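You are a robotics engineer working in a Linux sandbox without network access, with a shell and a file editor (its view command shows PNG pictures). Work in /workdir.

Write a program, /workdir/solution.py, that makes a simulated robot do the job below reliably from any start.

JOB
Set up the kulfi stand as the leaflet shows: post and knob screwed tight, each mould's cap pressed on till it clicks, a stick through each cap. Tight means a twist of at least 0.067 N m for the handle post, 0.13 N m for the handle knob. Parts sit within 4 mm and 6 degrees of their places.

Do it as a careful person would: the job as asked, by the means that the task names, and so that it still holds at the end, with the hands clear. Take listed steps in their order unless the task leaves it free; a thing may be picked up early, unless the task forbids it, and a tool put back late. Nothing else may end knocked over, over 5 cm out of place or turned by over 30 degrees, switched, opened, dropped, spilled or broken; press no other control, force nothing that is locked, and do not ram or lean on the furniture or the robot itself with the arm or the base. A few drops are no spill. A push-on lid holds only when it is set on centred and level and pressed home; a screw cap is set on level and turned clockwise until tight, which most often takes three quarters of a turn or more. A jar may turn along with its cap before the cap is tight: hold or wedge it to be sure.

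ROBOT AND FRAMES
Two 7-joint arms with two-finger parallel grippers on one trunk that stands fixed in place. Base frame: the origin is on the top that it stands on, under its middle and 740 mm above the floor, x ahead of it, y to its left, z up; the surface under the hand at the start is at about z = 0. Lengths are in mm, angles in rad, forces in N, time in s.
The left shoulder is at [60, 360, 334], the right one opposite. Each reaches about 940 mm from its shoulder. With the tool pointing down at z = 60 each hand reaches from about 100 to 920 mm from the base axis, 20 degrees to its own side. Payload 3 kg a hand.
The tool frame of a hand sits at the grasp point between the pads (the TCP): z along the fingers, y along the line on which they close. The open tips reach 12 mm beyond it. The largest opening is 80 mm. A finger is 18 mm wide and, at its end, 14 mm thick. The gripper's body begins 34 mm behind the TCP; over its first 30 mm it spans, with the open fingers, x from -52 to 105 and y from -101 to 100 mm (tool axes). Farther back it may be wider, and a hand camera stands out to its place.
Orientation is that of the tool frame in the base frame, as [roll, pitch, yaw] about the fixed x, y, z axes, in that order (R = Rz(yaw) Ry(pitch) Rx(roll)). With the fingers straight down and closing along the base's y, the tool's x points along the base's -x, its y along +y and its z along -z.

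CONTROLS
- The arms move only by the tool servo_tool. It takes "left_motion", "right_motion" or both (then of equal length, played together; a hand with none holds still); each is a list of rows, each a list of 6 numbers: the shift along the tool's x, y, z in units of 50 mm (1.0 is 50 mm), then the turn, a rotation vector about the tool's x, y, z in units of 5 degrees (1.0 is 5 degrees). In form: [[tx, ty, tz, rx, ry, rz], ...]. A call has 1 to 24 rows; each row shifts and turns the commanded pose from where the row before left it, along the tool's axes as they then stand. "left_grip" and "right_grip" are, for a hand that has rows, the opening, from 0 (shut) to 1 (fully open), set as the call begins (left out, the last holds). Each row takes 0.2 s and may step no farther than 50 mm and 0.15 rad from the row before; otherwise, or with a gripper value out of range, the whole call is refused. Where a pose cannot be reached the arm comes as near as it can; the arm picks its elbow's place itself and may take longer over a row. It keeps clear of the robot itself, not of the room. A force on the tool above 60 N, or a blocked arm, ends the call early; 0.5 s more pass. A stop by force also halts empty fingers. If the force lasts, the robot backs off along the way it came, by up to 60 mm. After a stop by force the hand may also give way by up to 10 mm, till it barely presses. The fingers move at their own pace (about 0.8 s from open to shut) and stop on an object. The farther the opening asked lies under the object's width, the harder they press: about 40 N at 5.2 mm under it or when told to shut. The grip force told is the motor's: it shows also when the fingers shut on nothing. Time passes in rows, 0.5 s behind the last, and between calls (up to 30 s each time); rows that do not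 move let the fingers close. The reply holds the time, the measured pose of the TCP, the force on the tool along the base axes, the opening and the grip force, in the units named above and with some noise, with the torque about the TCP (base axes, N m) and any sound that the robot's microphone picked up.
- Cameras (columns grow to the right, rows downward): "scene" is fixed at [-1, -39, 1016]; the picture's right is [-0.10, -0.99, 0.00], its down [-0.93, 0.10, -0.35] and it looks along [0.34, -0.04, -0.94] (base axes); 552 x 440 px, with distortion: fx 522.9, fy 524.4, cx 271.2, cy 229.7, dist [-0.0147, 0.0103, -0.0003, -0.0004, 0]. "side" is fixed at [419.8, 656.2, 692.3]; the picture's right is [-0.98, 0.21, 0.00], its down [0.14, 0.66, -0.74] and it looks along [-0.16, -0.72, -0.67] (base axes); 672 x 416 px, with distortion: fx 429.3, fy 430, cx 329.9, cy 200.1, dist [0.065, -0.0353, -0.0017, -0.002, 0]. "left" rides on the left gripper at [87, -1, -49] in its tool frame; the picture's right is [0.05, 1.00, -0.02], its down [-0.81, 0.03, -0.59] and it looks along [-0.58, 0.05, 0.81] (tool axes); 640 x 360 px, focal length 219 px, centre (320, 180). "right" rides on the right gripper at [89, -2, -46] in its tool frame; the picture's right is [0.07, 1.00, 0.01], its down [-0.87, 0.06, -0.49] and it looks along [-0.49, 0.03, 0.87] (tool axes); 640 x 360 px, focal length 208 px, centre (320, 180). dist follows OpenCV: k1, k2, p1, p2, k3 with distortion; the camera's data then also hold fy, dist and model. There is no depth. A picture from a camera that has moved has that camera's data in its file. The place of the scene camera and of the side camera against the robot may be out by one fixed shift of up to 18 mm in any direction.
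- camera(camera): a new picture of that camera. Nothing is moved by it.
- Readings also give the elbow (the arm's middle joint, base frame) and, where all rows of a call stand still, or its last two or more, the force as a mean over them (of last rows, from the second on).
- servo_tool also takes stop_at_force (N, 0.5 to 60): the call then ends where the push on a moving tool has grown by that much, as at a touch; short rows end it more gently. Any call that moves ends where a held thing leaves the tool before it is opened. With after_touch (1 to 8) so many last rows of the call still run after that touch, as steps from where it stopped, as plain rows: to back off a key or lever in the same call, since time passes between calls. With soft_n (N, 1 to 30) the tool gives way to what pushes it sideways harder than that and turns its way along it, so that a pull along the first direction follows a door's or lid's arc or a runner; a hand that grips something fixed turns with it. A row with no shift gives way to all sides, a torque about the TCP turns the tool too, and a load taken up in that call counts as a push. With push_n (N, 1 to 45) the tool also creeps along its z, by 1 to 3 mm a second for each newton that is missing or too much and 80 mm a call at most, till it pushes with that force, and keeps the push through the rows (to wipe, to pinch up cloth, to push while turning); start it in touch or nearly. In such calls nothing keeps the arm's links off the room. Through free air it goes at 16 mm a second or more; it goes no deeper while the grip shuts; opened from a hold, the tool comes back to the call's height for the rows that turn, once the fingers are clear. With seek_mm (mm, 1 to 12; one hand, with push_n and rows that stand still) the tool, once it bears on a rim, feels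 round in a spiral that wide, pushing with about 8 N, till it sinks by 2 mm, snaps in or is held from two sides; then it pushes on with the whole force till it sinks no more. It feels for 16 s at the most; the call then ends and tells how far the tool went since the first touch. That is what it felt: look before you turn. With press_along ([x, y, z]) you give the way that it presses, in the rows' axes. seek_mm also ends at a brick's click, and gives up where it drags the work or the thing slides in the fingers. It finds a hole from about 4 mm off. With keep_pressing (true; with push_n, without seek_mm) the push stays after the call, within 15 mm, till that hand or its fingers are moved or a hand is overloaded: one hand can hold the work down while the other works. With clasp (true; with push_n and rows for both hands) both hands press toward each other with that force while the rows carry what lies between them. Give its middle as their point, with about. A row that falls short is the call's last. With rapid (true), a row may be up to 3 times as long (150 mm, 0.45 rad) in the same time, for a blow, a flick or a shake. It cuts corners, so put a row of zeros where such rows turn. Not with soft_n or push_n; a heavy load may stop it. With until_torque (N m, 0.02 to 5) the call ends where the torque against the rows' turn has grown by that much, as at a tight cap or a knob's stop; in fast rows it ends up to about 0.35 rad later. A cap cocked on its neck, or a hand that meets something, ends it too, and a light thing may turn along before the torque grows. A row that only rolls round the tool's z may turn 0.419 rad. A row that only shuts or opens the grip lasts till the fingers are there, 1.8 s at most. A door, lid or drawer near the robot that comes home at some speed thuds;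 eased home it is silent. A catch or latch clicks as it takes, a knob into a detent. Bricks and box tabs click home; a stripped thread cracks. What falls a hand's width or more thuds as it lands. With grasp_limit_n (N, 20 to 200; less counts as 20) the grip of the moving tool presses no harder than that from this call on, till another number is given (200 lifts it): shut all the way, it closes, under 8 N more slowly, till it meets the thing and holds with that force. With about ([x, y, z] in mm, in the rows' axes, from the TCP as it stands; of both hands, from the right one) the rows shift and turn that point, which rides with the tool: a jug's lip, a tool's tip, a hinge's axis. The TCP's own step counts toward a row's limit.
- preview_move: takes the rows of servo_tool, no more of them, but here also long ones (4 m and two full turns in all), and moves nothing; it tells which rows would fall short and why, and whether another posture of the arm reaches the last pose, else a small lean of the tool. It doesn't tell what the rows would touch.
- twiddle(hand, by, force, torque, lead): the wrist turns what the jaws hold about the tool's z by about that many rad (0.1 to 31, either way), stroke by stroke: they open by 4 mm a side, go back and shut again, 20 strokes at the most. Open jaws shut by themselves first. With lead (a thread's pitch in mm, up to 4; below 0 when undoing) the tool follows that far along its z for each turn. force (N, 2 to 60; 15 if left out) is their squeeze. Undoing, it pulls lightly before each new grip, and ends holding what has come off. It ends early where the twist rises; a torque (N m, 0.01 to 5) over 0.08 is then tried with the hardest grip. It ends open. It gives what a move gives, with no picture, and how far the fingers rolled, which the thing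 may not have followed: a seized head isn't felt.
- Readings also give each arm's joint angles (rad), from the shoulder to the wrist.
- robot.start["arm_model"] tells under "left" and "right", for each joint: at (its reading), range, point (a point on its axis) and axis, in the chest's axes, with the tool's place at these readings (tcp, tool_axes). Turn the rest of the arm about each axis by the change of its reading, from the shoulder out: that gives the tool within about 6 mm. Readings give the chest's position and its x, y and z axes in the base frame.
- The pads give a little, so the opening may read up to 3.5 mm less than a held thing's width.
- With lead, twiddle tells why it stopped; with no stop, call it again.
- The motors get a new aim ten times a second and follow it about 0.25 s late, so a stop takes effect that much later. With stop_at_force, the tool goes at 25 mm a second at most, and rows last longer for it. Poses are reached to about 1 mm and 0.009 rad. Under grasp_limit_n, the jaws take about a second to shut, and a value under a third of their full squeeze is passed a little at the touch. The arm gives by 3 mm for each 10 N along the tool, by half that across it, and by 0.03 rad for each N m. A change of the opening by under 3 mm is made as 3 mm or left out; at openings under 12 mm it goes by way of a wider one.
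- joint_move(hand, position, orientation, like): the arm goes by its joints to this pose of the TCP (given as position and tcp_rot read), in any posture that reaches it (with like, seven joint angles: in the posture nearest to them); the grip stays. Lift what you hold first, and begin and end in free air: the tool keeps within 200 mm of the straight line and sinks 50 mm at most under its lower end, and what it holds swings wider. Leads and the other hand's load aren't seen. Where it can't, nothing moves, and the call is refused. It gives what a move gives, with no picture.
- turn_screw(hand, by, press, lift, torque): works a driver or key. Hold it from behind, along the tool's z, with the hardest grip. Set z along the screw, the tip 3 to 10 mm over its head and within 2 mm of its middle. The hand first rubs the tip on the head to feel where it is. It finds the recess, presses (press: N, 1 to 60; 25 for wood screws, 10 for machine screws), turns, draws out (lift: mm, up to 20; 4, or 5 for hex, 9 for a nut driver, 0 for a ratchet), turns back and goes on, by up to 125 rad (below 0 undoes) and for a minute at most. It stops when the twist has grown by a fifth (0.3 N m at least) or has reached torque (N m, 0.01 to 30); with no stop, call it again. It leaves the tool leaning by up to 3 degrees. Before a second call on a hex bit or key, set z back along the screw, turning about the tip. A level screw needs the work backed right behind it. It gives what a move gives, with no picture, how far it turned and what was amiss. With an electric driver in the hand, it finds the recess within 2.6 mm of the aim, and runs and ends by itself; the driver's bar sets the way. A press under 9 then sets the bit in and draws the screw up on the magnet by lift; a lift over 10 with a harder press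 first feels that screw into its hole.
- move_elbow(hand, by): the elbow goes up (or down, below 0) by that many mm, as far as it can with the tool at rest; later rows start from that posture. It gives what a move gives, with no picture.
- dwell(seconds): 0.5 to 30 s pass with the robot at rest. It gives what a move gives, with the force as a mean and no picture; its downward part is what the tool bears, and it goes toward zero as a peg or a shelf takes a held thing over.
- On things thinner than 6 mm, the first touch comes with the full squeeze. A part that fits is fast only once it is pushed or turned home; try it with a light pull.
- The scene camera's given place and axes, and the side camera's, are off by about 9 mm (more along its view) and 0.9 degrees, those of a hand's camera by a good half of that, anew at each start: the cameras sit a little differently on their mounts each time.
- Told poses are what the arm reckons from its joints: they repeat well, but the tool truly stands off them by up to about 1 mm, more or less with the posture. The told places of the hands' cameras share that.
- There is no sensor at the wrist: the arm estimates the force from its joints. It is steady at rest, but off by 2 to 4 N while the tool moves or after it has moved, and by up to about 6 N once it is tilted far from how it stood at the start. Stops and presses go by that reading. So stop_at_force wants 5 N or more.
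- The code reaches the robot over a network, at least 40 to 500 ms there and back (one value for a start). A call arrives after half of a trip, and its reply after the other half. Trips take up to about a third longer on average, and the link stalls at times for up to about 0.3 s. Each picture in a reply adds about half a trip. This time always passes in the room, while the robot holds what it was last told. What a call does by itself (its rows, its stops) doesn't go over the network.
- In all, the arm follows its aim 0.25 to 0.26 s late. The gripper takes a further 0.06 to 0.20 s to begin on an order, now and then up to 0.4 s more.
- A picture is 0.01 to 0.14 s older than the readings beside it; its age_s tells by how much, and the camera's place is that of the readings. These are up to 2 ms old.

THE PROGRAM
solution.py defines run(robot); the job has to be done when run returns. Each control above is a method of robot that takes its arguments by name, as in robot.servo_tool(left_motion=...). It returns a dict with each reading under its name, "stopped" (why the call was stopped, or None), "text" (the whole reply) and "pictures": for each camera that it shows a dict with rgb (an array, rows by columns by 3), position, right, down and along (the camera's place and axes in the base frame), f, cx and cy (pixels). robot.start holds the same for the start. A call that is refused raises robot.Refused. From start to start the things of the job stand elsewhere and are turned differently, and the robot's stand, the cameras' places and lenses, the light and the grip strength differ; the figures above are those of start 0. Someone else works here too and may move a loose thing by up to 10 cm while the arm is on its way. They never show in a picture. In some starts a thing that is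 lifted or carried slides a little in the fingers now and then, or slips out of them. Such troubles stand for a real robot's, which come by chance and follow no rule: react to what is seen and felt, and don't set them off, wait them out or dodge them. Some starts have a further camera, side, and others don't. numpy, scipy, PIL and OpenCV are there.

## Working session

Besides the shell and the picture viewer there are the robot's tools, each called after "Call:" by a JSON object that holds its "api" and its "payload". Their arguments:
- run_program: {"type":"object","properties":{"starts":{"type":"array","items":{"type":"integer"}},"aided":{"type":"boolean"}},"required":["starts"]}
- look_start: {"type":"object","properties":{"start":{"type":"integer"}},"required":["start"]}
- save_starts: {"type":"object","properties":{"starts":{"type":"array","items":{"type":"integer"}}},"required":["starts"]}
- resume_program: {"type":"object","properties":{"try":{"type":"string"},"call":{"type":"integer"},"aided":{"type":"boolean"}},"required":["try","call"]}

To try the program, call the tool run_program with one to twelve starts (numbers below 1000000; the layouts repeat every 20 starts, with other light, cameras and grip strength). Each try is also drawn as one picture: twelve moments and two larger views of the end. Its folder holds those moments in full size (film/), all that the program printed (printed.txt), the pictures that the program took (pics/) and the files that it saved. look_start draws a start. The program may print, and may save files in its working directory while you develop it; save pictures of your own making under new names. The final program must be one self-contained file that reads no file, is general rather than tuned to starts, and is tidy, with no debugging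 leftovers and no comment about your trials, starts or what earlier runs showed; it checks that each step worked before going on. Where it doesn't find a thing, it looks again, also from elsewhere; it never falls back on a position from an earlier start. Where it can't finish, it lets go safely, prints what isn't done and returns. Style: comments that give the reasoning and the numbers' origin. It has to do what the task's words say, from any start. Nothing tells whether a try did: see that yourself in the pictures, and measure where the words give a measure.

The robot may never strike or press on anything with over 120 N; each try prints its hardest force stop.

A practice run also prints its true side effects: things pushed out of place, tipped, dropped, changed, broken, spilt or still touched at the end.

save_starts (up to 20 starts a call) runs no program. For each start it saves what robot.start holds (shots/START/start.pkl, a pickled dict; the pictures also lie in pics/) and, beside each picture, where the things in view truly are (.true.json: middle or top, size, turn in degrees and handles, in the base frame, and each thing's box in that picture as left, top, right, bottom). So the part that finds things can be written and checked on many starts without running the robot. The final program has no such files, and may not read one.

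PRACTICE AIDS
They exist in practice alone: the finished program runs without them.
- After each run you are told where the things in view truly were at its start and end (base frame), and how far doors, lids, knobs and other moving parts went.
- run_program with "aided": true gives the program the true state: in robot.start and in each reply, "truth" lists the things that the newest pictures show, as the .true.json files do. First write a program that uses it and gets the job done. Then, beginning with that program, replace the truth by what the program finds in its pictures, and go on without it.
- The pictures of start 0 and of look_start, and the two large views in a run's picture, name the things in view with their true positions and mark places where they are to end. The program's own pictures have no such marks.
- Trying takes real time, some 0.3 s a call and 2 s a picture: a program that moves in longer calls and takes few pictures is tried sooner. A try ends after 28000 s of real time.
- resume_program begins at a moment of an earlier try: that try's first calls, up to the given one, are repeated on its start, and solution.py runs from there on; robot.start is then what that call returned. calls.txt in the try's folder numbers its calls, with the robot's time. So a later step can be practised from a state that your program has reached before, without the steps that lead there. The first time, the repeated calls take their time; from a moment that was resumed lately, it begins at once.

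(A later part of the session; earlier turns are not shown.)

```bash
cd /workdir && wc -l dev/p*.py && cat dev/p1_motion.py
```

```text
   593 dev/p1_motion.py
   368 dev/p2_vision.py
   991 dev/p3_job.py
  1952 total
"""Sets up the kulfi stand: post, knob, six moulds, six caps, six sticks.

Lengths are in mm, angles in rad. A hand's pose is [x, y, z, yaw, lean]: the jaws always close
along a level line, and the wrist leans by `lean` toward the heading `yaw`, away from its camera.
Every part is round and upright, so it may be set down with any yaw, but with the lean it was
taken with.
"""
from collections import namedtuple
from itertools import product

import cv2
import numpy as np
from scipy.optimize import least_squares
from scipy.spatial.distance import cdist
from scipy.spatial.transform import Rotation

UP = np.array([0.0, 0.0, 1.0])
CHANCE = np.random.default_rng(0)
TOUCH = 7  # N; the force reading wanders by up to 4 N on the move
# Of the balls that cover an arm: all but the gripper's; the wrist's; those from the forearm's end to the gripper.
LINKS, WRIST, HAND = slice(-4), slice(-5, -3), slice(-7, -1)
# The camera mast at the robot's middle, as [x, y, radius, top]: its foot, its plate, its pole's low end.
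MAST = [[0, 0, 51, 60], *([x, 0, 33, 115] for x in range(-90, 51, 20)), [-8, 0, 24, 150], [-22, 0, 24, 220]]


class Trouble(Exception):
    """A step did not go as planned; it may be tried again."""


class NoWay(Trouble):
    """A move was ruled out, or the arm fell short of it."""


def unit(angle):
    """Level unit vector(s) with this heading."""
    angle = np.asarray(angle, float)
    return np.stack([np.cos(angle), np.sin(angle), np.zeros_like(angle)], -1)


def heading(vector):
    return np.arctan2(vector[..., 1], vector[..., 0])


def span(vector):
    """Length of a vector's level part."""
    return np.hypot(vector[..., 0], vector[..., 1])


def wrap(angle, period=2 * np.pi):
    return (angle + period / 2) % period - period / 2


def tool_axes(pose):
    """The tool's x, y and z axes as columns, for one pose or many."""
    ahead, lean = unit(pose[..., 3]), pose[..., 4:5]
    x = np.sin(lean) * UP - np.cos(lean) * ahead
    z = -np.cos(lean) * UP - np.sin(lean) * ahead
    return np.stack([x, np.cross(z, x), z], -1)


def shifted(pose, shift=0.0, up=0.0, turn=0.0):
    pose = np.array(pose, float)
    pose[..., :3] += shift + up * UP
    pose[..., 3] += turn
    return pose


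def cheapest_first(options):
    return sorted(options, key=lambda option: option[0])


def line(start, end, step=40.0, turn=0.13):
    """Poses from start (left out) to end; a row may go 50 mm and 0.15 rad at most."""
    way = end - start
    rows = int(max(np.linalg.norm(way[:3]) / step, np.linalg.norm(way[3:]) / turn)) + 1
    return start + way * np.arange(1, rows + 1)[:, None] / rows


def corner_gap(side, above):
    """Distance from a thing, given how far beside it and how far over its top; below 0 inside it."""
    return np.where(np.minimum(side, above) > 0, np.hypot(side, above), np.maximum(side, above))


def gap_to_columns(points, columns):
    """Distance of points (..., 3) from the nearest upright cylinder [x, y, radius, top]."""
    columns = np.asarray(columns, float)
    return corner_gap(span(points[..., None, :2] - columns[:, :2]) - columns[:, 2],
                      points[..., None, 2] - columns[:, 3]).min(-1)


def gap_to_mast(points):
    """Its pole leans back by 1 in 4."""
    return np.minimum(gap_to_columns(points, MAST), np.hypot(points[..., 0] + (points[..., 2] - 100) / 4, points[..., 1]) - 25)


def hand_rods(opening):
    """The hand's underside as rods along its y: [x, z, inner |y|, outer |y|], 2.5 apart.
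    The outlines were measured in pictures that one hand took of the other."""
    half = opening / 2
    outlines = [(half, half + 14, [(-9, -6), (-9, 12), (9, 12), (9, -6)]),                   # fingertips
                (half, half + 19, [(-10, -20), (-10, -6), (10, -6), (10, -20)]),
                (half, half + 28, [(-11, -34), (-11, -20), (11, -20), (11, -34)]),
                (0, 103, [(-31, -110), (-19, -34), (19, -34), (31, -110)]),                  # body
                (0, 95, [(-35, -150), (-35, -110), (35, -110), (35, -150)]),                 # wrist
                (0, 28, [(-44, -150), (-44, -110), (44, -110), (44, -150)]),
                (0, 18, [(-54, -84), (-54, -45), (-22, -45)]),                               # box on its back
                (0, 7, [(27, -90), (78, -68)]),                                              # camera's bracket
                (0, 16, [(71, -65), (98, -48), (112, -71), (88, -88)])]                      # camera
    return np.array([[*point, inner, outer] for inner, outer, corners in outlines for a, b in zip(corners, corners[1:])
                     for point in np.linspace(a, b, int(span(np.subtract(a, b)) / 2.5) + 2)])


def droop(lean):
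    """How far the fingers, and the rest of the hand, reach below the TCP."""
    x, z = hand_rods(0).T[:2]
    depths = z * np.cos(lean) - x * np.sin(lean)
    return np.array([depths[z > -30].max(), depths[z < -30].max()])


def clearance(poses, opening, columns):
    """The least gap between the hand and the columns, for each pose."""
    (x, z, inner, outer), columns = hand_rods(opening).T[:, :, None], np.array(columns, float)
    gaps = []
    for pose in poses:
        near = columns[span(columns - pose[:4]) - columns[:, 2] < 170]
        offset, (cos, sin, _) = near[:, :2] - pose[:2], unit(pose[4])
        ahead, aside = offset @ unit(pose[3])[:2], np.abs(offset @ unit(pose[3] + np.pi / 2)[:2])
        side = np.hypot(ahead + x * cos + z * sin, aside - np.clip(aside, inner, outer)) - near[:, 2]
        gaps.append(corner_gap(side, pose[2] + x * sin - z * cos - near[:, 3]).min(initial=99))
    return np.array(gaps)


def keeps_clear(way, opening, columns):
    """Whether the hand stays 5 from things, or nearly as far as it is at the way's end."""
    gaps = clearance(np.concatenate([line(a, b, 8 if b[2] < a[2] - 1 else 48) for a, b in zip(way, way[1:])]), opening, columns)
    return gaps.min() >= min(5, gaps[-1] - 1)


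class Room:
    """Where the arms' links may not go. The robot keeps clear of itself, but not of the room.

    The kit lies in the corner of a counter. Measured from the stand, along the counter's edges,
    the back wall is 380 ahead, and the side wall 625 to the right with a window in it. The
    leaflet leans toward the back wall at 50 degrees, from 200 ahead, left of the stand.
    """
    # Boxes as (lowest corner, highest corner) in [ahead, left, up].
    BOXES = np.array([[[380, -3e3, -3e3], [3e3, 3e3, 3e3]],      # back wall
                      [[85, -3e3, 770], [3e3, 3e3, 3e3]],        # shelf on it
                      [[240, -3e3, 675], [3e3, 3e3, 3e3]],       # room for the shelf's brackets
                      [[-3e3, -3e3, -3e3], [3e3, -625, 3e3]],    # side wall
                      [[-3e3, -3e3, 410], [-270, -595, 3e3]],    # window frame
                      [[-3e3, -3e3, 410], [-255, -555, 500]]])   # window sill

    def __init__(self):
        self.origin, self.axes = np.zeros(3), np.eye(3)

    def anchor(self, origin, yaw):
        self.origin, self.axes = origin.copy(), np.stack([unit(yaw), unit(yaw + np.pi / 2), UP], 1)

    def place(self, ahead, left):
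        return self.origin + self.axes @ [ahead, left, 0]

    def gap(self, points):
        local = (points - self.origin) @ self.axes
        outside = np.maximum(self.BOXES[:, 0] - local[..., None, :], local[..., None, :] - self.BOXES[:, 1])
        to_box = np.linalg.norm(np.maximum(outside, 0), axis=-1) + np.minimum(outside.max(-1), 0)
        to_leaflet = np.maximum((local - [200, 0, 0]) @ [-0.77, 0, 0.64], -50 - local[..., 1])
        return np.min([gap_to_mast(points), to_box.min(-1), to_leaflet], 0)


class Arm:
    """One arm: its readings, a model of its joints, and moves that are checked before they run."""

    def __init__(self, robot, name, room):
        self.robot, self.name, self.room = robot, name, room
        self.side = 1 if name == "left" else -1
        model, chest = robot.start["arm_model"][name], np.array(robot.start["chest position"])
        self.at, self.limits = np.array(model["at"]), np.array(model["range"])
        self.joint_axes = np.array(model["axis"])
        self.joint_points = np.array(model["point"] + [model["tcp"]]) + chest
        self.model_tool = np.array(model["tool_axes"]).T
        self.base = self.joint_points[0] * [1, 1, 0]
        self.forearm_sense = np.sign(self.joint_axes[4] @ (self.joint_points[5] - self.joint_points[3]))
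        self.mount, self.held, self.other, self.cornered, self.heard = np.zeros(6), None, None, False, ""
        self.read(robot.start)
        self.source = self.pose

    def read(self, reply):
        def get(key):
            return np.array(reply[f"{self.name}_{key}"], float)
        self.joints, self.opening = get("joint angles"), float(get("opening"))
        self.position = get("position")
        self.axes = Rotation.from_euler("xyz", get("tcp_rot")).as_matrix()
        self.push = reply.get(f"{self.name}_mean force", get("ft_force"))[2]
        self.twist, self.squeeze = get("torque")[2], float(get("finger_force"))
        self.heard += str(reply.get("heard", ""))
        yaw, lean = heading(self.axes[:, 1]) - np.pi / 2, np.arctan2(self.axes[2, 0], -self.axes[2, 2])
        self.pose = self.on_lap(np.array([*self.position, yaw, lean]), self.joints)
        self.aim, self.aim_axes = self.pose, self.axes

    def on_lap(self, pose, joints):
        """The hand turns by more than a full circle; its joints tell on which lap the yaw is."""
        off = pose[..., 3] - self.bearing(pose) - self.side * (joints[..., 4] + joints[..., 6])
        return shifted(pose, turn=wrap(off) - off)

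    def bearing(self, point):
        return heading(point[..., :3] - self.base)

    # ---- the model -------------------------------------------------------------------------

    def forward(self, joints):
        """Joint axes, joint points with the TCP last, and tool axes, for rows of joint angles."""
        turn = np.tile(np.eye(3), (len(joints), 1, 1))
        axes, points = [], [np.tile(self.joint_points[0], (len(joints), 1))]
        for axis, link, angle in zip(self.joint_axes, np.diff(self.joint_points, axis=0), (joints - self.at).T):
            axes.append(turn @ axis)
            turn = turn @ Rotation.from_rotvec(angle[:, None] * axis).as_matrix()
            points.append(points[-1] + turn @ link)
        return np.stack(axes, 1), np.stack(points, 1), turn @ self.model_tool

    def solve(self, joints, poses, free=1.0):
        """Least joint motion that reaches the poses, which is how the robot itself moves."""
        goal = tool_axes(poses)
        for _ in range(14):
            axes, points, tool = self.forward(joints)
            error = np.c_[(poses[:, :3] - points[:, 7]) / 1000,
                          Rotation.from_matrix(goal @ tool.swapaxes(1, 2)).as_rotvec()]
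            reached = np.abs(error).max(1) < 1e-3
            if reached.all():
                break
            slope = np.concatenate([np.cross(axes, points[:, 7:] - points[:, :7]) / 1000, axes], 2) * free
            step = (slope @ np.linalg.solve(slope.swapaxes(1, 2) @ slope + 1e-4 * np.eye(6), error[..., None]))[..., 0]
            joints = joints + step / np.maximum(1, np.abs(step).max(1, keepdims=True) / 0.4)
        return joints, reached

    def seed(self, poses, roll):
        bearing, seed = self.bearing(poses), np.tile([0, 0, 0, 2.2, 0, 0.9, 0], (len(poses), 1))
        seed[:, 0], seed[:, 4], seed[:, 6] = -self.side * bearing, roll, self.side * (poses[:, 3] - bearing) - roll
        return seed

    def upright(self, poses):
        """Joint angles with the elbow straight up (third joint at zero), and about how many mm the
        hand could stray before they would no longer do; below 0 they don't."""
        joints, reached = self.solve(self.seed(poses, 0), poses, (np.arange(7) != 2)[:, None])
        # A joint at its end makes the robot throw the elbow about, and so does a forearm that rolls
        # far under a nearly stretched wrist. The last joint also has to make up for the elbow's creep.
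        roll = 1 + 2 * np.clip(joints[:, 5] - 0.6, 0, 0.3) - np.abs(joints[:, 4])
        slack = np.min([300 * self.to_limit(joints, [0.085] * 6 + [0.25]), self.room_gap(joints) - 15, 60 * roll], 0)
        return joints, np.where(reached, slack, -500)

    def rolled(self, poses, roll):
        """The same with the forearm rolled by that angle. The hand sits 88 beside the forearm's
        axis, so it can then come down much nearer to the arm's base."""
        joints = self.seed(poses, roll) + [0, 0.4, 0, 0.5, 0, -0.9, 0]
        for _ in range(2):
            joints, reached = self.solve(joints, poses, (np.arange(7) != 4)[:, None])
        joints[:, 6] = self.limits[6].mean() + wrap(joints[:, 6] - self.limits[6].mean())
        return joints, np.where(reached, self.slack(joints), -500)

    def slack(self, joints):
        middles, radii = self.balls(joints)
        to_shoulder = gap_to_columns(middles[:, WRIST], [[*self.base[:2], 72, 420]]) - radii[WRIST]
        return np.min([300 * self.to_limit(joints, 0.085), self.room_gap(joints) - 8, to_shoulder.min(1) - 15], 0)

    def balls(self, joints):
        """Middles and radii of balls that cover upper arm, shoulder, elbow, forearm (which passes the
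        wrist on its right), wrist, hand and camera."""
        axes, points, tool = self.forward(joints)
        balls = [(points[:, 1] + share * (points[:, 2] - points[:, 1]), 58) for share in (0.35, 0.6, 0.85)]
        balls += [(points[:, joint] + out * axes[:, joint], 56) for joint, out in ((1, -78), (1, 78), (3, -58), (3, 58))]
        balls += [(points[:, 5] - back * axes[:, 4] * self.forearm_sense - right * axes[:, 5], radius)
                  for back, right, radius in ((340, 0, 60), (230, 0, 60), (120, 70, 45), (0, 76, 56), (0, 0, 56))]
        balls += [(points[:, 7] + tool @ middle, radius) for *middle, radius in
                  ([0, 0, -240, 50], [0, 0, -135, 45], [0, 72, -65, 35], [0, -72, -65, 35], [90, 0, -68, 25])]
        return np.stack([middle for middle, _ in balls], 1), np.array([radius for _, radius in balls])

    def room_gap(self, joints):
        middles, radii = self.balls(joints)
        to_shoulder = np.linalg.norm(middles - self.other.joint_points[1], axis=-1) - 120
        to_base = gap_to_columns(middles, [[*self.other.base[:2], 85, 334]])
        return (np.min([self.room.gap(middles), to_shoulder, to_base], 0) - radii).min(1)

    def gap_to_other(self, joints):
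        (middles, radii), (others, _) = self.balls(joints), self.other.balls(self.other.joints[None])
        return (np.linalg.norm(middles[:, :, None] - others[0], axis=-1) - radii - radii[:, None]).min((1, 2))

    def gap_to_things(self, joints, columns):
        """Of the arm down to its wrist, which a hand that leans far brings down among the parts."""
< truncated lines 294-327 >
...reach."""
        postures = [joints]
        for pose in poses:
            ahead, reached = self.solve(postures[-1][None], pose[None])
            if not reached[0] or self.to_limit(ahead)[0] < 0:
                return None
            postures.append(ahead[0])
        return np.array(postures)

    def can_follow(self, poses, most_roll=np.pi):
        postures = self.follow(self.joints, poses)
        if postures is None:
            return False
        gaps, rolls = self.room_gap(postures), np.abs(postures[:, 4])
        return gaps.min() >= min(0, gaps[0] - 3) and rolls.max() <= max(most_roll, rolls[0] + 0.6)

    def free_space(self, joints, columns, opening):
        """A test of postures for a way that starts with these joint angles: the hand keeps 8 from
        things and gains height as it goes, and the arms stay 30 apart; or no less so than at the start."""
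        hand = np.array([[x, side * y, z] for x, z, inner, outer in hand_rods(opening)[::5] for side in (-1, 1)
                         for y in np.linspace(inner, outer, int(outer - inner) // 20 + 2)])
        if self.held:
            hand = np.r_[hand, (self.held.rims() - self.position) @ self.axes]
        origin = self.forward(joints[None])[1][0, 7]

        def margins(postures):
            _, points, tool = self.forward(postures)
            corners = points[:, 7:] + hand @ tool.swapaxes(1, 2)
            return np.stack([gap_to_columns(corners, columns).min(1) - 8, self.gap_to_things(postures, columns) - 15,
                             self.slack(postures), self.gap_to_other(postures) - 30,
                             corners[..., 2].min(1) - 40 - np.minimum(0.4 * span(points[:, 7] - origin), 110)], 1)

        least = np.minimum(margins(joints[None]) - 2, 0)
        return lambda postures: (margins(postures) > least).all(1)

    def retreat(self, joints, pose, is_free):
        """Poses that lead from a tight place to where the arm has room to swing, and its joint angles
        there. Of many chance steps, the few that gain most room and height are followed further."""
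        ways, postures = np.array([[pose, pose]]), joints[None]
        for _ in range(40):
            lack = self.crowding(postures) + np.maximum(190 - ways[:, -1, 2], 0)
            best = np.resize(np.argsort(lack - 0.3 * np.minimum(self.slack(postures), 30))[:8], 64)
            ways, postures = ways[best], postures[best]
            steps = 0.5 * (ways[:, -1] - ways[:, -2]) + CHANCE.uniform(-1, 1, (64, 5)) * [10, 10, 10, 0.05, 0.05]
            ahead, good = self.solve(postures, ways[:, -1] + steps)
            good &= is_free(ahead) & (np.abs(ahead - postures).max(1) < 0.15)
            if not lack[best[0]] or not good.any():
                break
            ways, postures = np.concatenate([ways, ways[:, -1:] + steps[:, None]], 1)[good], ahead[good]
        return ways[0, 1:], postures[0]

    def way_out(self, joints, is_free, height):
        """A way in joint angles from any posture to an upright one in the open ahead, and its last
        pose; or None. It is found by growing a tree of short, clear steps toward random aims."""
        poses = np.array([[*(self.base + reach * unit(bearing) + (height + 20) * UP), bearing + turn, lean]
                          for reach in (330, 450) for bearing in self.side * np.array([-0.9, -0.45, 0])
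                          for turn in np.arange(-3, 3.1, 0.75) for lean in (0, 0.5)])
        goals, slack = self.upright(poses)
        most = self.crowding(joints[None])[0] + 10
        good = (slack > 5) & (self.crowding(goals) < most)
        poses, goals = poses[good], goals[good]

        def clear(starts, ends):
            ways = np.linspace(starts, ends, int(np.abs(ends - starts).max() / 0.05) + 2)[1:]
            postures = ways.reshape(-1, 7)
            return (is_free(postures) & (self.crowding(postures) < most)).reshape(len(ways), -1).all(0)

        tree, parents = joints[None], [0]
        for _ in range(70 * good.any()):
            aims = goals[CHANCE.integers(len(goals), size=32)]
            aims[8:] += (joints - aims[8:]) * CHANCE.random((24, 1)) + CHANCE.normal(0, 0.6, (24, 7))
            near = cdist(aims, tree).argmin(1)
            steps = aims - tree[near]
            steps /= np.maximum(np.linalg.norm(steps, axis=1) / CHANCE.uniform(0.05, 0.4, 32), 1)[:, None]
            good = clear(tree[near], tree[near] + steps)
            tree, parents = np.r_[tree, (tree[near] + steps)[good]], parents + list(near[good])
            distances = cdist(tree, goals)
            node, goal = np.unravel_index(distances.argmin(), distances.shape)
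            if clear(tree[node], goals[goal]):
                way = [goals[goal]]
                while node:
                    if not clear(way[0], tree[parents[node]]):
                        way.insert(0, tree[node])
                    node = parents[node]
                return np.array([joints, *way]), poses[goal]
        return None

    # ---- moves -----------------------------------------------------------------------------

    def rows(self, poses):
        """A row at the present aim stands still, even where a swing has left the jaws aslant."""
        rows, position, axes = [], self.aim[:3], self.aim_axes
        for pose in poses:
            goal = self.aim_axes if (pose == self.aim).all() else tool_axes(pose)
            turn = Rotation.from_matrix(axes.T @ goal).as_rotvec()
            rows.append(np.r_[axes.T @ (pose[:3] - position) / 50, np.degrees(turn) / 5].round(6).tolist())
            position, axes = pose[:3], goal
        return rows

    def level_jaws(self):
        """A swing that was cut short leaves them aslant, by up to 90 degrees."""
        turn = Rotation.from_matrix(self.aim_axes.T @ tool_axes(self.aim)).as_rotvec(degrees=True)
        if np.linalg.norm(turn) > 2:
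            self.read(self.robot.servo_tool(**{f"{self.name}_motion": [[0, 0, 0, *(turn / 5 / 12).tolist()]] * 12}))

    def may_follow(self, poses, most_roll=1.75):
        """Whether the way suits the model, without the forearm flipping over, and the robot too,
        which knows its distance from itself."""
        return self.can_follow(poses, most_roll) and not self.objection(poses)

    def objection(self, poses):
        """What the robot has against the way; empty if nothing."""
        poses = poses[np.unique(np.linspace(0, len(poses) - 1, 24).round().astype(int))]
        try:
            reply = self.robot.preview_move(**{f"{self.name}_motion": self.rows(poses)})
        except self.robot.Refused as refusal:
            return str(refusal)
        return reply["text"] if any("fall short" in key for key in reply) else ""

    def play(self, poses, opening=None, pressing=False, **options):
        """Runs the poses; True if a stop that was asked for ended them.

        Rows count from the robot's aim. In free air that is the measured pose; while the hand
        is `pressing`, the aim lies beyond it, and the arm's give makes the force.
        """
        if (poses != self.aim).any():
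            if not self.can_follow(poses):
                raise NoWay(f"the {self.name} arm has no safe way there")
            self.level_jaws()
        if opening is not None:
            options[f"{self.name}_grip"] = float(np.clip(opening / 80, 0, 1))
        for first in range(0, len(poses), 24):
            chunk = poses[first:first + 24]
            reply = self.robot.servo_tool(**{f"{self.name}_motion": self.rows(chunk)}, **options)
            self.read(reply)
            if any("out of reach" in key for key in reply):
                raise NoWay(f"the {self.name} arm fell short")
            if reply["stopped"]:
                if {"stop_at_force", "until_torque"} & set(options) and "left the tool" not in reply["stopped"]:
                    return True
                raise Trouble(reply["stopped"])
            if pressing:
                self.aim, self.aim_axes = chunk[-1], tool_axes(chunk[-1])
        return False

    def move(self, pose, step=40.0, turn=0.13, rest=0, **options):
        return self.play(np.array([*line(self.aim, pose, step, turn)] + [pose] * rest), **options)

    def settle(self, pose, **options):
        """Moves there, then takes out what the joints' friction has left of the way."""
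        self.move(pose, rest=1, **options)
        for _ in range(2):
            if span(self.pose - pose) > 0.4 or np.abs(self.axes - tool_axes(pose)).max() > 0.006:
                self.move(pose, rest=1)

    def grip(self, opening, **options):
        self.play(self.aim[None], opening, **options)

    def feel(self, poses):
        """Goes down through the poses; True if it bears on something first. Friction shifts the
        force reading where a joint turns back, so a stop only counts if the hand gets no farther."""
        height = np.inf
        while len(poses) and self.play(poses, stop_at_force=TOUCH):
            if self.pose[2] > height - 1:
                return True
            height = self.pose[2]
            poses = poses[poses[:, 2] < height - 1]
        return False

    def relax(self):
        """Takes back any push, and reads the gripper anew."""
        self.move(self.pose, 4, rest=2)

    def joint_move(self, position, axes, joints):
        turn = Rotation.from_matrix(axes).as_euler("xyz")
        try:
            self.read(reply := self.robot.joint_move(hand=self.name, position=position.tolist(),
                                                     orientation=turn.tolist(), like=joints.tolist()))
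        except self.robot.Refused:
            return False
        if reply["stopped"]:
            raise Trouble(reply["stopped"])
        return np.abs(np.diff(self.balls(np.array([self.joints, joints]))[0][:, 5:], axis=0)).max() < 40

    def swing(self, way):
        """Follows a way in joint angles, in steps so short that the robot takes no detour."""
        steps = np.concatenate([np.linspace(a, b, int(np.abs(b - a).max() / 0.3) + 2)[1:] for a, b in zip(way, way[1:])])
        _, points, tool = self.forward(steps)
        self.cornered = True
        return all(self.joint_move(*step) for step in zip(points[:, 7], tool, steps))

    def straighten(self):
        """The elbow creeps sideways from move to move; this puts it back up. The joints go straight
        from aim to aim, so the hand only stays put if these lie close together."""
        joints, slack = self.upright(self.pose[None])
        off = np.abs(self.joints - joints).max()
        if off > 0.15 and slack[0] > -3 and not self.twisted():
            steps = np.linspace(self.joints, joints[0], int(off / 0.45) + 2)
            steps = self.solve(steps, np.tile(self.pose, (len(steps), 1)))[0]
            position, axes = self.position, self.axes
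            if np.abs(self.forward((steps[1:] + steps[:-1]) / 2)[1][:, 7] - position).max() > 10:
                self.cornered = True
            else:
                all(self.joint_move(position, axes, step) for step in steps[1:])

    def twisted(self):
        """Whether forearm or elbow are far from where the upright posture has them."""
        joints, slack = self.upright(self.pose[None])
        return abs(self.joints[4] - joints[0, 4]) > 1 or abs(np.sin(self.joints[1]) * np.sin(self.joints[2])) > 0.65 \
            or slack[0] < -25 and np.abs(self.joints - joints).max() > 0.4

    def break_out(self, columns, height):
        """Brings a cornered or twisted arm back to where the plain routes work."""
        if self.cornered or self.twisted():
            poses = line(self.pose, self.hover(self.pose, 30), 10)
            if keeps_clear(np.r_[poses[::-1], [self.pose]], self.opening, columns) and self.may_follow(poses):
                self.play(poses)
            for _ in range(6):
                poses = self.retreat(self.joints, self.pose, self.free_space(self.joints, columns, self.opening))[0]
                if len(poses) > 1 and self.may_follow(poses, np.pi):
                    self.play(poses)
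                found = self.way_out(self.joints, self.free_space(self.joints, columns, self.opening), height)
                if found and self.swing(found[0]):
                    self.cornered = False
                    return
                # Left to find its own way, the robot may sink by 50; so that is only done from high up.
                ahead = np.array([*(self.base + [330, 0, height + 100]), 0, 0])
                if self.pose[2] > height + 100 and self.joint_move(ahead[:3], tool_axes(ahead), self.upright(ahead[None])[0][0]):
                    self.cornered = False
                    return

    def route(self, start, end, height):
        """Up to `height`, round the arm's base on an arc, and down to the end."""
        def polar(pose):
            return np.array([span(pose[:3] - self.base), self.bearing(pose), max(pose[2], height), *pose[3:]])
        a, b = polar(start), polar(end)
        length = np.linalg.norm((b - a)[:3] * [1, max(a[0], b[0], 350), 1])
        arc = np.linspace(a, b, int(max(length / 38, np.linalg.norm((b - a)[3:]) / 0.125)) + 2)
        arc[:, :3] = self.base + arc[:, :1] * unit(arc[:, 1]) + arc[:, 2:3] * UP
        corners = [start, *self.eased(np.r_[line(start, arc[0]), arc[1:], line(arc[-1], end)][:-1]), end]
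        return np.concatenate([line(p, q, 48, 0.14) for p, q in zip(corners, corners[1:])])

    def ways_to(self, pose, height):
        """The plain route there, then one on which the wrist first turns in the open, ahead of the robot."""
        yield self.route(self.pose, pose, height)
        bearing = -0.6 * self.side
        via = np.array([*(self.base + 420 * unit(bearing) + height * UP), pose[3] - self.bearing(pose) + bearing, pose[4]])
        via = self.eased(via[None])[0]
        yield np.r_[self.route(self.pose, via, height), self.route(via, pose, height)]

    def rise(self, height):
        if self.pose[2] < height - 2:
            self.play(self.route(self.pose, self.eased(shifted(self.pose, up=height - self.pose[2])[None])[0], height))
        self.straighten()

    def travel(self, pose, height, opening=None):
        """The fingers open or shut only once the hand is above everything."""
        if abs(self.joints[2]) > 0.2 or opening is not None and abs(opening - self.opening) > 2:
            self.rise(height)
        for way in self.ways_to(pose, height):
            if self.may_follow(way):
                return self.play(np.r_[way, [pose]], opening)
        raise NoWay(f"the {self.name} arm can't get there")

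    def view(self):
        """A new picture from this hand, with the fingers blanked out."""
        view = View(self.robot.camera(camera=self.name)["pictures"][self.name], self.mount)
        for side in (-1, 1):
            finger = [[x, side * (self.opening / 2 + y), z] for x in (-12, 12)
                      for y, z in ((1, 14), (17, 14), (1, -36), (32, -36))]
            view.hide(self.position + finger @ self.axes.T)
        return view
```

```bash
cd /workdir && cat dev/p2_vision.py
```

```text
# ---- seeing --------------------------------------------------------------------------------

# The kit at its middle size; all parts share one scale, which is measured on the stand.
# A part is seen by the outline of a cylinder (`radius`, from `low` to `high` over its foot).
# `tint` weighs red, green and blue so that this outline's inside is the brighter side, against
# the dark boards as well as the pale counter. `least` is the likeness that clutter stays under.
Kind = namedtuple("Kind", "name height width radius low high tint least profile", defaults=[None])
STAND = Kind("stand", 53, 179, 89.5, 6.5, 6.5, None, 0.19)            # mirror-like: any edge counts
POST = Kind("post", 86, 16, 8, 75, 75, (-1.2, -1, 2.8), 0.45)         # the bright shoulder round its stud
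KNOB = Kind("knob", 25, 31, 15.4, 12, 22, (-2, 0, 1.4), 0.42)         # the black head
MOULD = Kind("mould", 85, 42, 19.4, 85, 85, (-0.6, -0.3, -0.1), 0.4)  # the dark mouth in its bright rim
CAP = Kind("cap", 18, 48, 23.8, 0, 11.5, (-2, 2.2, 0), 0.42)          # the green skirt
STICK = Kind("stick", 130, 6, 3, 0, 130, (1.2, 1.8, -2.2), 0.36)      # pale wood
STICK_END = STICK._replace(low=92, tint=(2, 0, -1.8), least=0.25)     # what shows of it over a cap
HOLE = Kind("hole", 0, 7.4, 3.7, 0, 0, (0, -1, 0), 0)                 # a cap's hole
SOCKETS = [Kind("socket", 22, 2 * radius + 10, radius, 22, 22, (-1, -0.5, 0), 0.6)
           for radius in (14.5, 8.5, 3.7)]                            # dark holes of the boards' empty holders
SEATS = 61.3 * unit(np.arange(6) * np.pi / 3)                         # the stand's six rings
# A part that has fallen over shows its whole `profile`: (radius, height) from its foot up.
FALLEN = {kind: kind._replace(tint=tint, least=least, profile=profile) for kind, tint, least, profile in (
    (POST, (-3, 0, 3.5), 0.45, ((8, 0), (8, 75), (3, 75), (3, 86))),
    (KNOB, KNOB.tint, 0.42, ((8, 0), (8, 11), (15.4, 11), (15.4, 22), (13, 25))),
    (MOULD, (-3.5, -2.5, 6.3), 0.45, ((9.5, 0), (20.8, 85))),
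    (CAP, CAP.tint, 0.42, ((23.8, 0), (23.8, 11.5))),
    (STICK, STICK.tint, 0.42, ((3, 1), (3, 129))))}


class Part:
    """A thing of the kit. `place` holds the middle of its foot and a small turn (a rotation vector),
    in the axes of its holder: the stand, a hand, or with none the robot's base."""

    def __init__(self, kind, foot, scale, holder=None):
        self.kind, self.scale, self.holder = kind, scale, holder
        self.place, self.rest_axes = np.array([*foot, 0, 0, 0], float), np.eye(3)
        self.likeness, self.fallen, self.misses = 0.0, False, 0

    @property
    def position(self):
        if self.holder is None:
            return self.place[:3].copy()
        return self.holder.position + self.holder.axes @ self.place[:3]

    @property
    def axes(self):
        own = Rotation.from_rotvec(self.place[3:]).as_matrix() @ self.rest_axes
        return own if self.holder is None else self.holder.axes @ own

    @property
    def look(self):
        return FALLEN[self.kind] if self.fallen else self.kind

    @property
    def middle(self):
        return self.at(UP * self.kind.height / 2)

    @property
    def width(self):
        return self.scale[0] * self.kind.width

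    def at(self, local):
        return self.position + self.scale * local @ self.axes.T

    def held_by(self, holder):
        origin, axes = (holder.position, holder.axes) if holder else (0, np.eye(3))
        part = Part(self.kind, (self.position - origin) @ axes, self.scale, holder)
        part.rest_axes, part.fallen = axes.T @ self.axes, self.fallen
        return part

    def reversed(self):
        """The part turned end for end, with its thick body where it is."""
        part = Part(self.kind, self.at(UP * self.kind.high), self.scale)
        part.rest_axes, part.likeness, part.fallen = self.axes * [-1, 1, -1], self.likeness, True
        return part

    def rims(self, margin=0.0):
        """Points round both ends of a cylinder that holds the part."""
        return self.at(np.concatenate([circle(self.kind.width / 2 + margin, height, 12)[0] for height in (-margin, self.kind.height)]))

    def columns(self):
        """Upright cylinders that cover the part; the thin one is a stud, boss or stick."""
        if self.fallen:
            spine = self.at(np.linspace(0, self.kind.height, 8)[:, None] * UP)
            return [[x, y, self.width / 2, z + self.width / 2 * span(self.axes[:, 2])] for x, y, z in spine]
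        wide = self.at(UP * (self.kind.high if self.kind is CAP else self.kind.height))
        thin = self.at(UP * self.kind.height)
        return [[*wide[:2], self.width / 2, wide[2]], [*thin[:2], min(self.width / 2, 7), thin[2]]]


def circle(radius, height, count):
    outward = unit(np.arange(count) * 2 * np.pi / count)
    return radius * outward + height * UP, np.cross(UP, outward)


def silhouette(profile, eye, shares):
    """The points at these shares of the way round a turned profile, as seen from `eye` (..., 3)."""
    corners = np.array([*profile, *np.multiply(profile, (-1, 1))[::-1], profile[0]])
    lengths = np.r_[0, np.cumsum(span(np.diff(corners, axis=0)))]
    aside, height, radius = (np.interp(shares * lengths[-1], lengths, values) for values in (*corners.T, np.abs(corners[:, 0])))
    # Of an end that faces the eye, the far half of its rim stands out; else the near half.
    nearer = np.sqrt(np.abs(radius ** 2 - aside ** 2)) * np.sign((height - height.mean()) * (height - eye[..., 2:]))
    toward = unit(heading(eye))[..., None, :]
    return nearer[..., None] * toward + aside[:, None] * np.cross(UP, toward) + height[:, None] * UP


def outline(kind, eye, count):
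    """Points and anticlockwise tangents of what is seen from `eye` (..., 3), in the part's axes."""
    if kind.profile:
        points, ahead = (silhouette(kind.profile, eye, (np.arange(count) + start) / count) for start in (0.5, 0.52))
        return points, ahead - points
    if kind is STAND:
        # The base's rim, the hub, and for each seat its ring's two edges and its collar.
        circles = [circle(kind.radius, kind.high, 4 * count), circle(9, 55, count // 3)]
        circles += [(seat + points, tangents) for seat in SEATS for points, tangents in
                    (circle(radius, height, count // 3) for radius, height in ((21.1, 52.3), (17.9, 52.3), (15.9, 11.5)))]
        return [np.concatenate(column) for column in zip(*circles)]
    # The wall shows within this angle of the eye's side; there the outline is the lower circle.
    facing = np.arccos(kind.radius / np.maximum(span(eye), kind.radius))[..., None]
    angle = wrap((np.arange(count) + 0.5) * 2 * np.pi / count) + 0 * facing
    height = np.where(np.abs(angle) < facing, kind.low, kind.high)
    upward = np.zeros(count)
    if kind in (STICK, STICK_END):
        # Most points go on its two sides, above the tube that it may stand in.
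        ends = np.abs(np.sin((np.arange(count) + 0.5) * 2 * np.pi / count)) < 0.25
        upward = np.where(ends, 0, (-1) ** np.arange(count))
        angle = np.where(ends, angle, upward * facing)
        height = np.where(ends, height, kind.high - 0.72 * (kind.high - kind.low) * np.cumsum(~ends) / np.sum(~ends))
    outward = unit(heading(eye)[..., None] + angle)
    tangents = np.where(upward[:, None] == 0, np.cross(UP, outward), upward[:, None] * UP)
    return kind.radius * outward + height[..., None] * UP, tangents


class View:
    """A picture and its camera. `mount` corrects the camera's told place: a shift and a turn in
    its own axes, shared by all pictures of that camera."""

    def __init__(self, picture, mount):
        self.mount, self.told_position = mount, np.array(picture["position"], float)
        self.told_axes = np.array([picture[key] for key in ("right", "down", "along")], float).T
        self.focal, self.centre = picture["f"], np.array([picture["cx"], picture["cy"]]) - 0.5
        # The offset keeps the grain of dark places from counting as contrast.
        self.colours = picture["rgb"].astype(np.float32) + 15

    @property
    def eye(self):
        return self.told_position + self.told_axes @ self.mount[:3]

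    def pixels(self, points):
        local = (points - self.eye) @ (self.told_axes @ Rotation.from_rotvec(self.mount[3:]).as_matrix())
        return self.centre + self.focal * local[..., :2] / np.maximum(local[..., 2:], 1)

    def hide(self, corners):
        """Blanks out a convex thing that is in the way."""
        hull = cv2.convexHull(self.pixels(corners).clip(-5e3, 5e3).astype(np.int32))
        cv2.fillConvexPoly(self.colours, hull, (np.nan,) * 3)

    def colour(self, pixels):
        """Colours at these pixels; NaN where they are hidden or outside the picture."""
        flat = pixels.reshape(len(pixels), -1, 2).clip(-9, 5e3).astype(np.float32)
        colours = cv2.remap(self.colours, flat, None, cv2.INTER_LINEAR, borderValue=(np.nan,) * 3)
        return colours.reshape(*pixels.shape[:-1], 3)

    def edge(self, points, tangents):
        """The outline's pixels and its outward normals in the picture."""
        pixels = self.pixels(points)
        along = self.pixels(points + tangents) - pixels
        return pixels, along[..., ::-1] * [-1, 1] / (span(along)[..., None] + 1e-9)


def contrast(kind, inside, outside):
    change = 2 * (inside - outside) / (inside + outside)
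    return np.abs(change).sum(-1) if kind.tint is None else change @ np.float32(kind.tint)


def likeness(views, part, feet, slack=2.5, count=12, turns=None):
    """How much each of many places looks like the part, from about 0 (nothing) to 1. With `turns`,
    it has other axes at each place.

    Colours are compared `slack` mm to each side of the outline. A straight edge scores nothing,
    since its far side counts against it, and a printed picture doesn't keep its place when it is
    seen from elsewhere.
    """
    kind, total, seen = part.look, np.zeros(len(feet)), np.zeros(len(feet))
    turns = np.broadcast_to(part.axes if turns is None else turns, (len(feet), 3, 3))
    middle = feet + part.scale * (kind.low + kind.high) / 2 * turns[..., 2]
    for view in views:
        shown = np.flatnonzero((np.abs(view.pixels(middle) - view.centre) < view.centre + 20).all(1))
        for some in np.array_split(shown, len(shown) // 4000 + 1) if len(shown) else []:
            eyes = np.einsum("ni,nij->nj", view.eye - feet[some], turns[some]) / part.scale
            points, tangents = (local @ turns[some].swapaxes(1, 2) for local in outline(kind, eyes, count))
            pixels, normals = view.edge(feet[some, None] + part.scale * points, tangents)
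            reach = np.maximum(1, slack * view.focal / np.linalg.norm(view.eye - middle[some], axis=1))
            step = normals * reach[:, None, None]
            votes = np.tanh(2.5 * contrast(kind, view.colour(pixels - step), view.colour(pixels + step)))
            if kind.tint is None:
                # Clutter changes along the outline as much as across it.
                step = step[..., ::-1] * [1, -1]
                votes -= np.tanh(2.5 * contrast(kind, view.colour(pixels - step), view.colour(pixels + step)))
            total[some] += np.nansum(votes, 1) / votes.shape[1]
            seen[some] += np.isfinite(votes).mean(1)
    return total / np.maximum(seen, 0.7 * min(len(views), 3))


Match = namedtuple("Match", "view part points normals offsets weights")


def match(view, part, reach):
    """Looks across the part's outline, `reach` pixels each way, for the edges of the picture."""
    points, tangents = outline(part.look, (view.eye - part.position) @ part.axes / part.scale, 48)
    pixels, normals = view.edge(part.at(points), tangents @ part.axes.T)
    steps = np.arange(-reach - 1.5, reach + 1.6, 0.5)
    across = pixels[:, None] + steps[:, None] * normals[:, None]
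    profile = np.mean([view.colour(across + side * normals[:, None, ::-1] * [1, -1]) for side in (-1, 0, 1)], 0)
    # One mean for the whole profile, so that a blurred edge isn't drawn to its dark side.
    change = (profile[:, :-4] - profile[:, 4:]) / profile.mean(1, keepdims=True)
    strength = np.nan_to_num(contrast(part.look, 1 + change / 2, 1 - change / 2))
    steps = steps[2:-2]
    peak = (strength * np.exp(-0.5 * (steps / reach) ** 2))[:, 1:-1]
    peak = 1 + np.argmax(peak * (strength[:, 1:-1] >= np.maximum(strength[:, :-2], strength[:, 2:])), 1)
    before, best, after = (strength[np.arange(len(peak)), peak + k] for k in (-1, 0, 1))
    good = (best > 0.1) & (best >= np.maximum(before, after))
    shift = steps[peak] + 0.25 * (after - before) / np.maximum(2 * best - before - after, 1e-6)
    offsets = (pixels * normals).sum(1) + shift
    return Match(view, part, points[good], normals[good], offsets[good], np.tanh(3 * best[good]))


def misfit(found):
    """Pixels by which the edges lie outside the outline."""
    return found.offsets - (found.view.pixels(found.part.at(found.points)) * found.normals).sum(1)


def adjust(matches, free, tolerance=0.5):
    """Fits arrays in place to the edges. `free` lists (array, what it was thought to be, spread)."""
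    prior = np.concatenate([before for _, before, _ in free])
    spread = np.concatenate([np.broadcast_to(each, len(array)) for array, _, each in free])
    loose = spread > 0

    def residuals(change):
        values = prior.copy()
        values[loose] += change * spread[loose]
        for array, _, _ in free:
            array[:], values = values[:len(array)], values[len(array):]
        errors = []
        for found in matches:
            error = misfit(found)
            if found.part.kind is not STAND and len(error):
                # Blur and glare swell an outline by up to half a pixel; that tells nothing of its distance.
                error = error - 0.5 * np.tanh(2 * error.mean()) * (1 - span(found.normals.mean(0))) ** 2
            errors.append(np.arcsinh(error / tolerance) * found.weights)
        # Neighbouring edge points err together, so each counts for less than a whole measurement.
        return np.concatenate([change, 0.5 * np.concatenate(errors)])

    start = (np.concatenate([array for array, _, _ in free]) - prior)[loose] / spread[loose]
    residuals(least_squares(residuals, start, method="lm", xtol=1e-4, ftol=1e-4).x)


def fit(views, parts, free, reaches=(5, 3, 2)):
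    """Draws the parts' outlines onto the edges, by changing the (array, spread) pairs in `free`."""
    free = [(array, array.copy(), spread) for array, spread in free]
    for reach in reaches:
        matches = [match(view, part, reach) for view in views for part in parts]
        adjust([found for found in matches if len(found.points) > 12] or matches, free)


def in_sight(views, part):
    """In how many of the pictures the part's outline would show; a half-hidden one counts half."""
    points = part.at(outline(part.look, UP, 24)[0])
    return sum(np.isfinite(view.colour(view.pixels(points))).mean() for view in views)


def grid(middle, reach, step, heights=(0,)):
    steps = np.arange(-(reach // step), reach // step + 1) * step
    points = np.stack(np.meshgrid(steps, steps, heights), -1).reshape(-1, 3)
    return middle + points[span(points) <= reach]


def align(views, stand, marks, feet, yaws, slack=2.5):
    """Puts the stand where its marks look best, of all these places and turns. Over 1 is convincing."""
    scores = []
    for yaw in yaws:
        stand.place[5] = yaw
        scores.append(np.mean([likeness(views, mark, feet + mark.position - stand.position, slack) / mark.kind.least
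                               for mark in marks], 0))
    yaw, foot = np.unravel_index(np.argmax(scores), np.shape(scores))
    stand.place[:3], stand.place[5] = feet[foot], yaws[yaw]
    return np.max(scores)


def find_empty_stand(view, feet, yaws, scales, slack):
    stands = [Part(STAND, feet[0], np.array([scale], float)) for scale in scales]
    for stand in stands:
        stand.likeness = align([view], stand, [stand], feet, yaws, slack) * STAND.least
    return max(stands, key=lambda stand: stand.likeness)


def spot(views, kind, scale, feet):
    """Parts of this kind, at those of the places that look like one."""
    scores = likeness(views, Part(kind, feet[0], scale), feet)
    found = []
    while len(found) < 9 and scores.max() > 0.7 * kind.least:
        part = Part(kind, feet[scores.argmax()], scale)
        scores[span(feet - part.position) < max(14, 0.8 * kind.width)] = -1
        refine(views, part)
        found.append(part.reversed() if kind is CAP and boss_shows(views, part) < -0.15 else part)
    return [part for part in found if part.likeness > kind.least]


def spot_fallen(views, kind, scale, ground):
    """What looks most like a part of this kind on its side, over any of these places. The best of
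    many chance guesses are shaken, less and less, and each keeps what suits the pictures best."""
    part, radius = Part(kind, ground[0], scale).reversed(), scale[0] * np.mean(FALLEN[kind].profile, 0)[0]

    def judge(guesses, slack, count):
        turns = Rotation.from_euler("yz", guesses[:, 3:]).as_matrix()
        halves = scale * kind.height / 2 * turns[..., 2]
        possible = (np.abs(turns[:, 2, 2]) < 0.4) & (guesses[:, 2] - np.abs(halves[:, 2]) > ground[:, 2].min() + 0.4 * radius - 2)
        return possible * likeness(views, part, guesses[:, :3] - halves, slack, count, turns)

    # A guess is the middle's x, y and z, the axis's tilt and its heading.
    guesses = np.c_[CHANCE.choice(ground, 150000), np.zeros((150000, 2))]
    guesses += CHANCE.normal([0, 0, radius + 2, np.pi / 2, 0], [1, 1, 2, 0.1, 10], guesses.shape)
    guesses = guesses[np.argsort(-judge(guesses, 3, 12))[:1024]]
    for shake in np.geomspace(5, 0.7, 14):
        steps = CHANCE.normal(0, shake, (len(guesses), 8192 // len(guesses), 6))
        steps[:, 0] = 0
        tries = guesses[:, None] + steps[..., :5] * [1, 1, 1, 2 / kind.height, 2 / kind.height]
        tries[..., :3] += steps[..., 5:] * kind.height / 30 * unit(tries[..., 4])
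        scores = judge(tries.reshape(-1, 5), 1.5 + shake / 4, 24).reshape(len(tries), -1)
        guesses = tries[np.arange(len(tries)), scores.argmax(1)][np.argsort(-scores.max(1))[:max(len(tries) // 2, 32)]]
    part.rest_axes = Rotation.from_euler("yz", guesses[0, 3:]).as_matrix()
    part.place[:3] += guesses[0, :3] - part.middle
    either_way = part, part.reversed()
    for part in either_way:
        refine(views, part)
    return max(either_way, key=lambda part: part.likeness)


def boss_shows(views, cap):
    """Above 0 if the cap is the right way round: its dark hole then shows at the end of its boss."""
    scores = []
    for height in (CAP.height, CAP.high - CAP.height, 1.5):
        hole = Part(HOLE, cap.at(height * UP), cap.scale)
        scores.append(likeness(views, hole, hole.position[None], 2, 24)[0])
    return scores[0] - max(scores[1:])


def refine(views, part, spread=3.0):
    # Of upright parts, only a cap is flat enough to rest aslant, on the edge of a board.
    tilt = 0.08 if part.kind is CAP and part.holder is None else 0
    # A stick's round ends show too faintly to give its height.
    spreads = [spread, spread, spread * (part.kind is not STICK), tilt, tilt, 0]
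    fit(views, [part], [(part.place, [4, 4, 4, 0.1, 0.1, 0.1] if part.fallen else spreads)], (4, 2))
    part.likeness = likeness(views, part, part.position[None], 1.5, 48 if part.fallen else 24)[0]


def counter_heading(views):
    """The way that most level edges run (walls, leaflet, boards), within 45 degrees of straight ahead."""
    yaws, votes = np.radians(np.arange(-45, 45)), 0
    for view in views:
        grey = np.sqrt(np.nan_to_num(view.colours).mean(2))
        grey = cv2.normalize(grey, None, 0, 255, cv2.NORM_MINMAX, cv2.CV_8U)
        ends = cv2.createLineSegmentDetector().detect(grey)[0].reshape(-1, 2, 2)
        rays = np.dstack([(ends - view.centre) / view.focal, np.ones((len(ends), 2))]) @ view.told_axes.T
        level = rays / -rays[..., 2:]
        off = wrap(heading(level[:, 1] - level[:, 0]) - yaws[:, None], np.pi / 2)
        votes += np.exp(-(off / 0.04) ** 2) @ span(ends[:, 1] - ends[:, 0]) ** 1.5
    return yaws[np.argmax(votes)]
```

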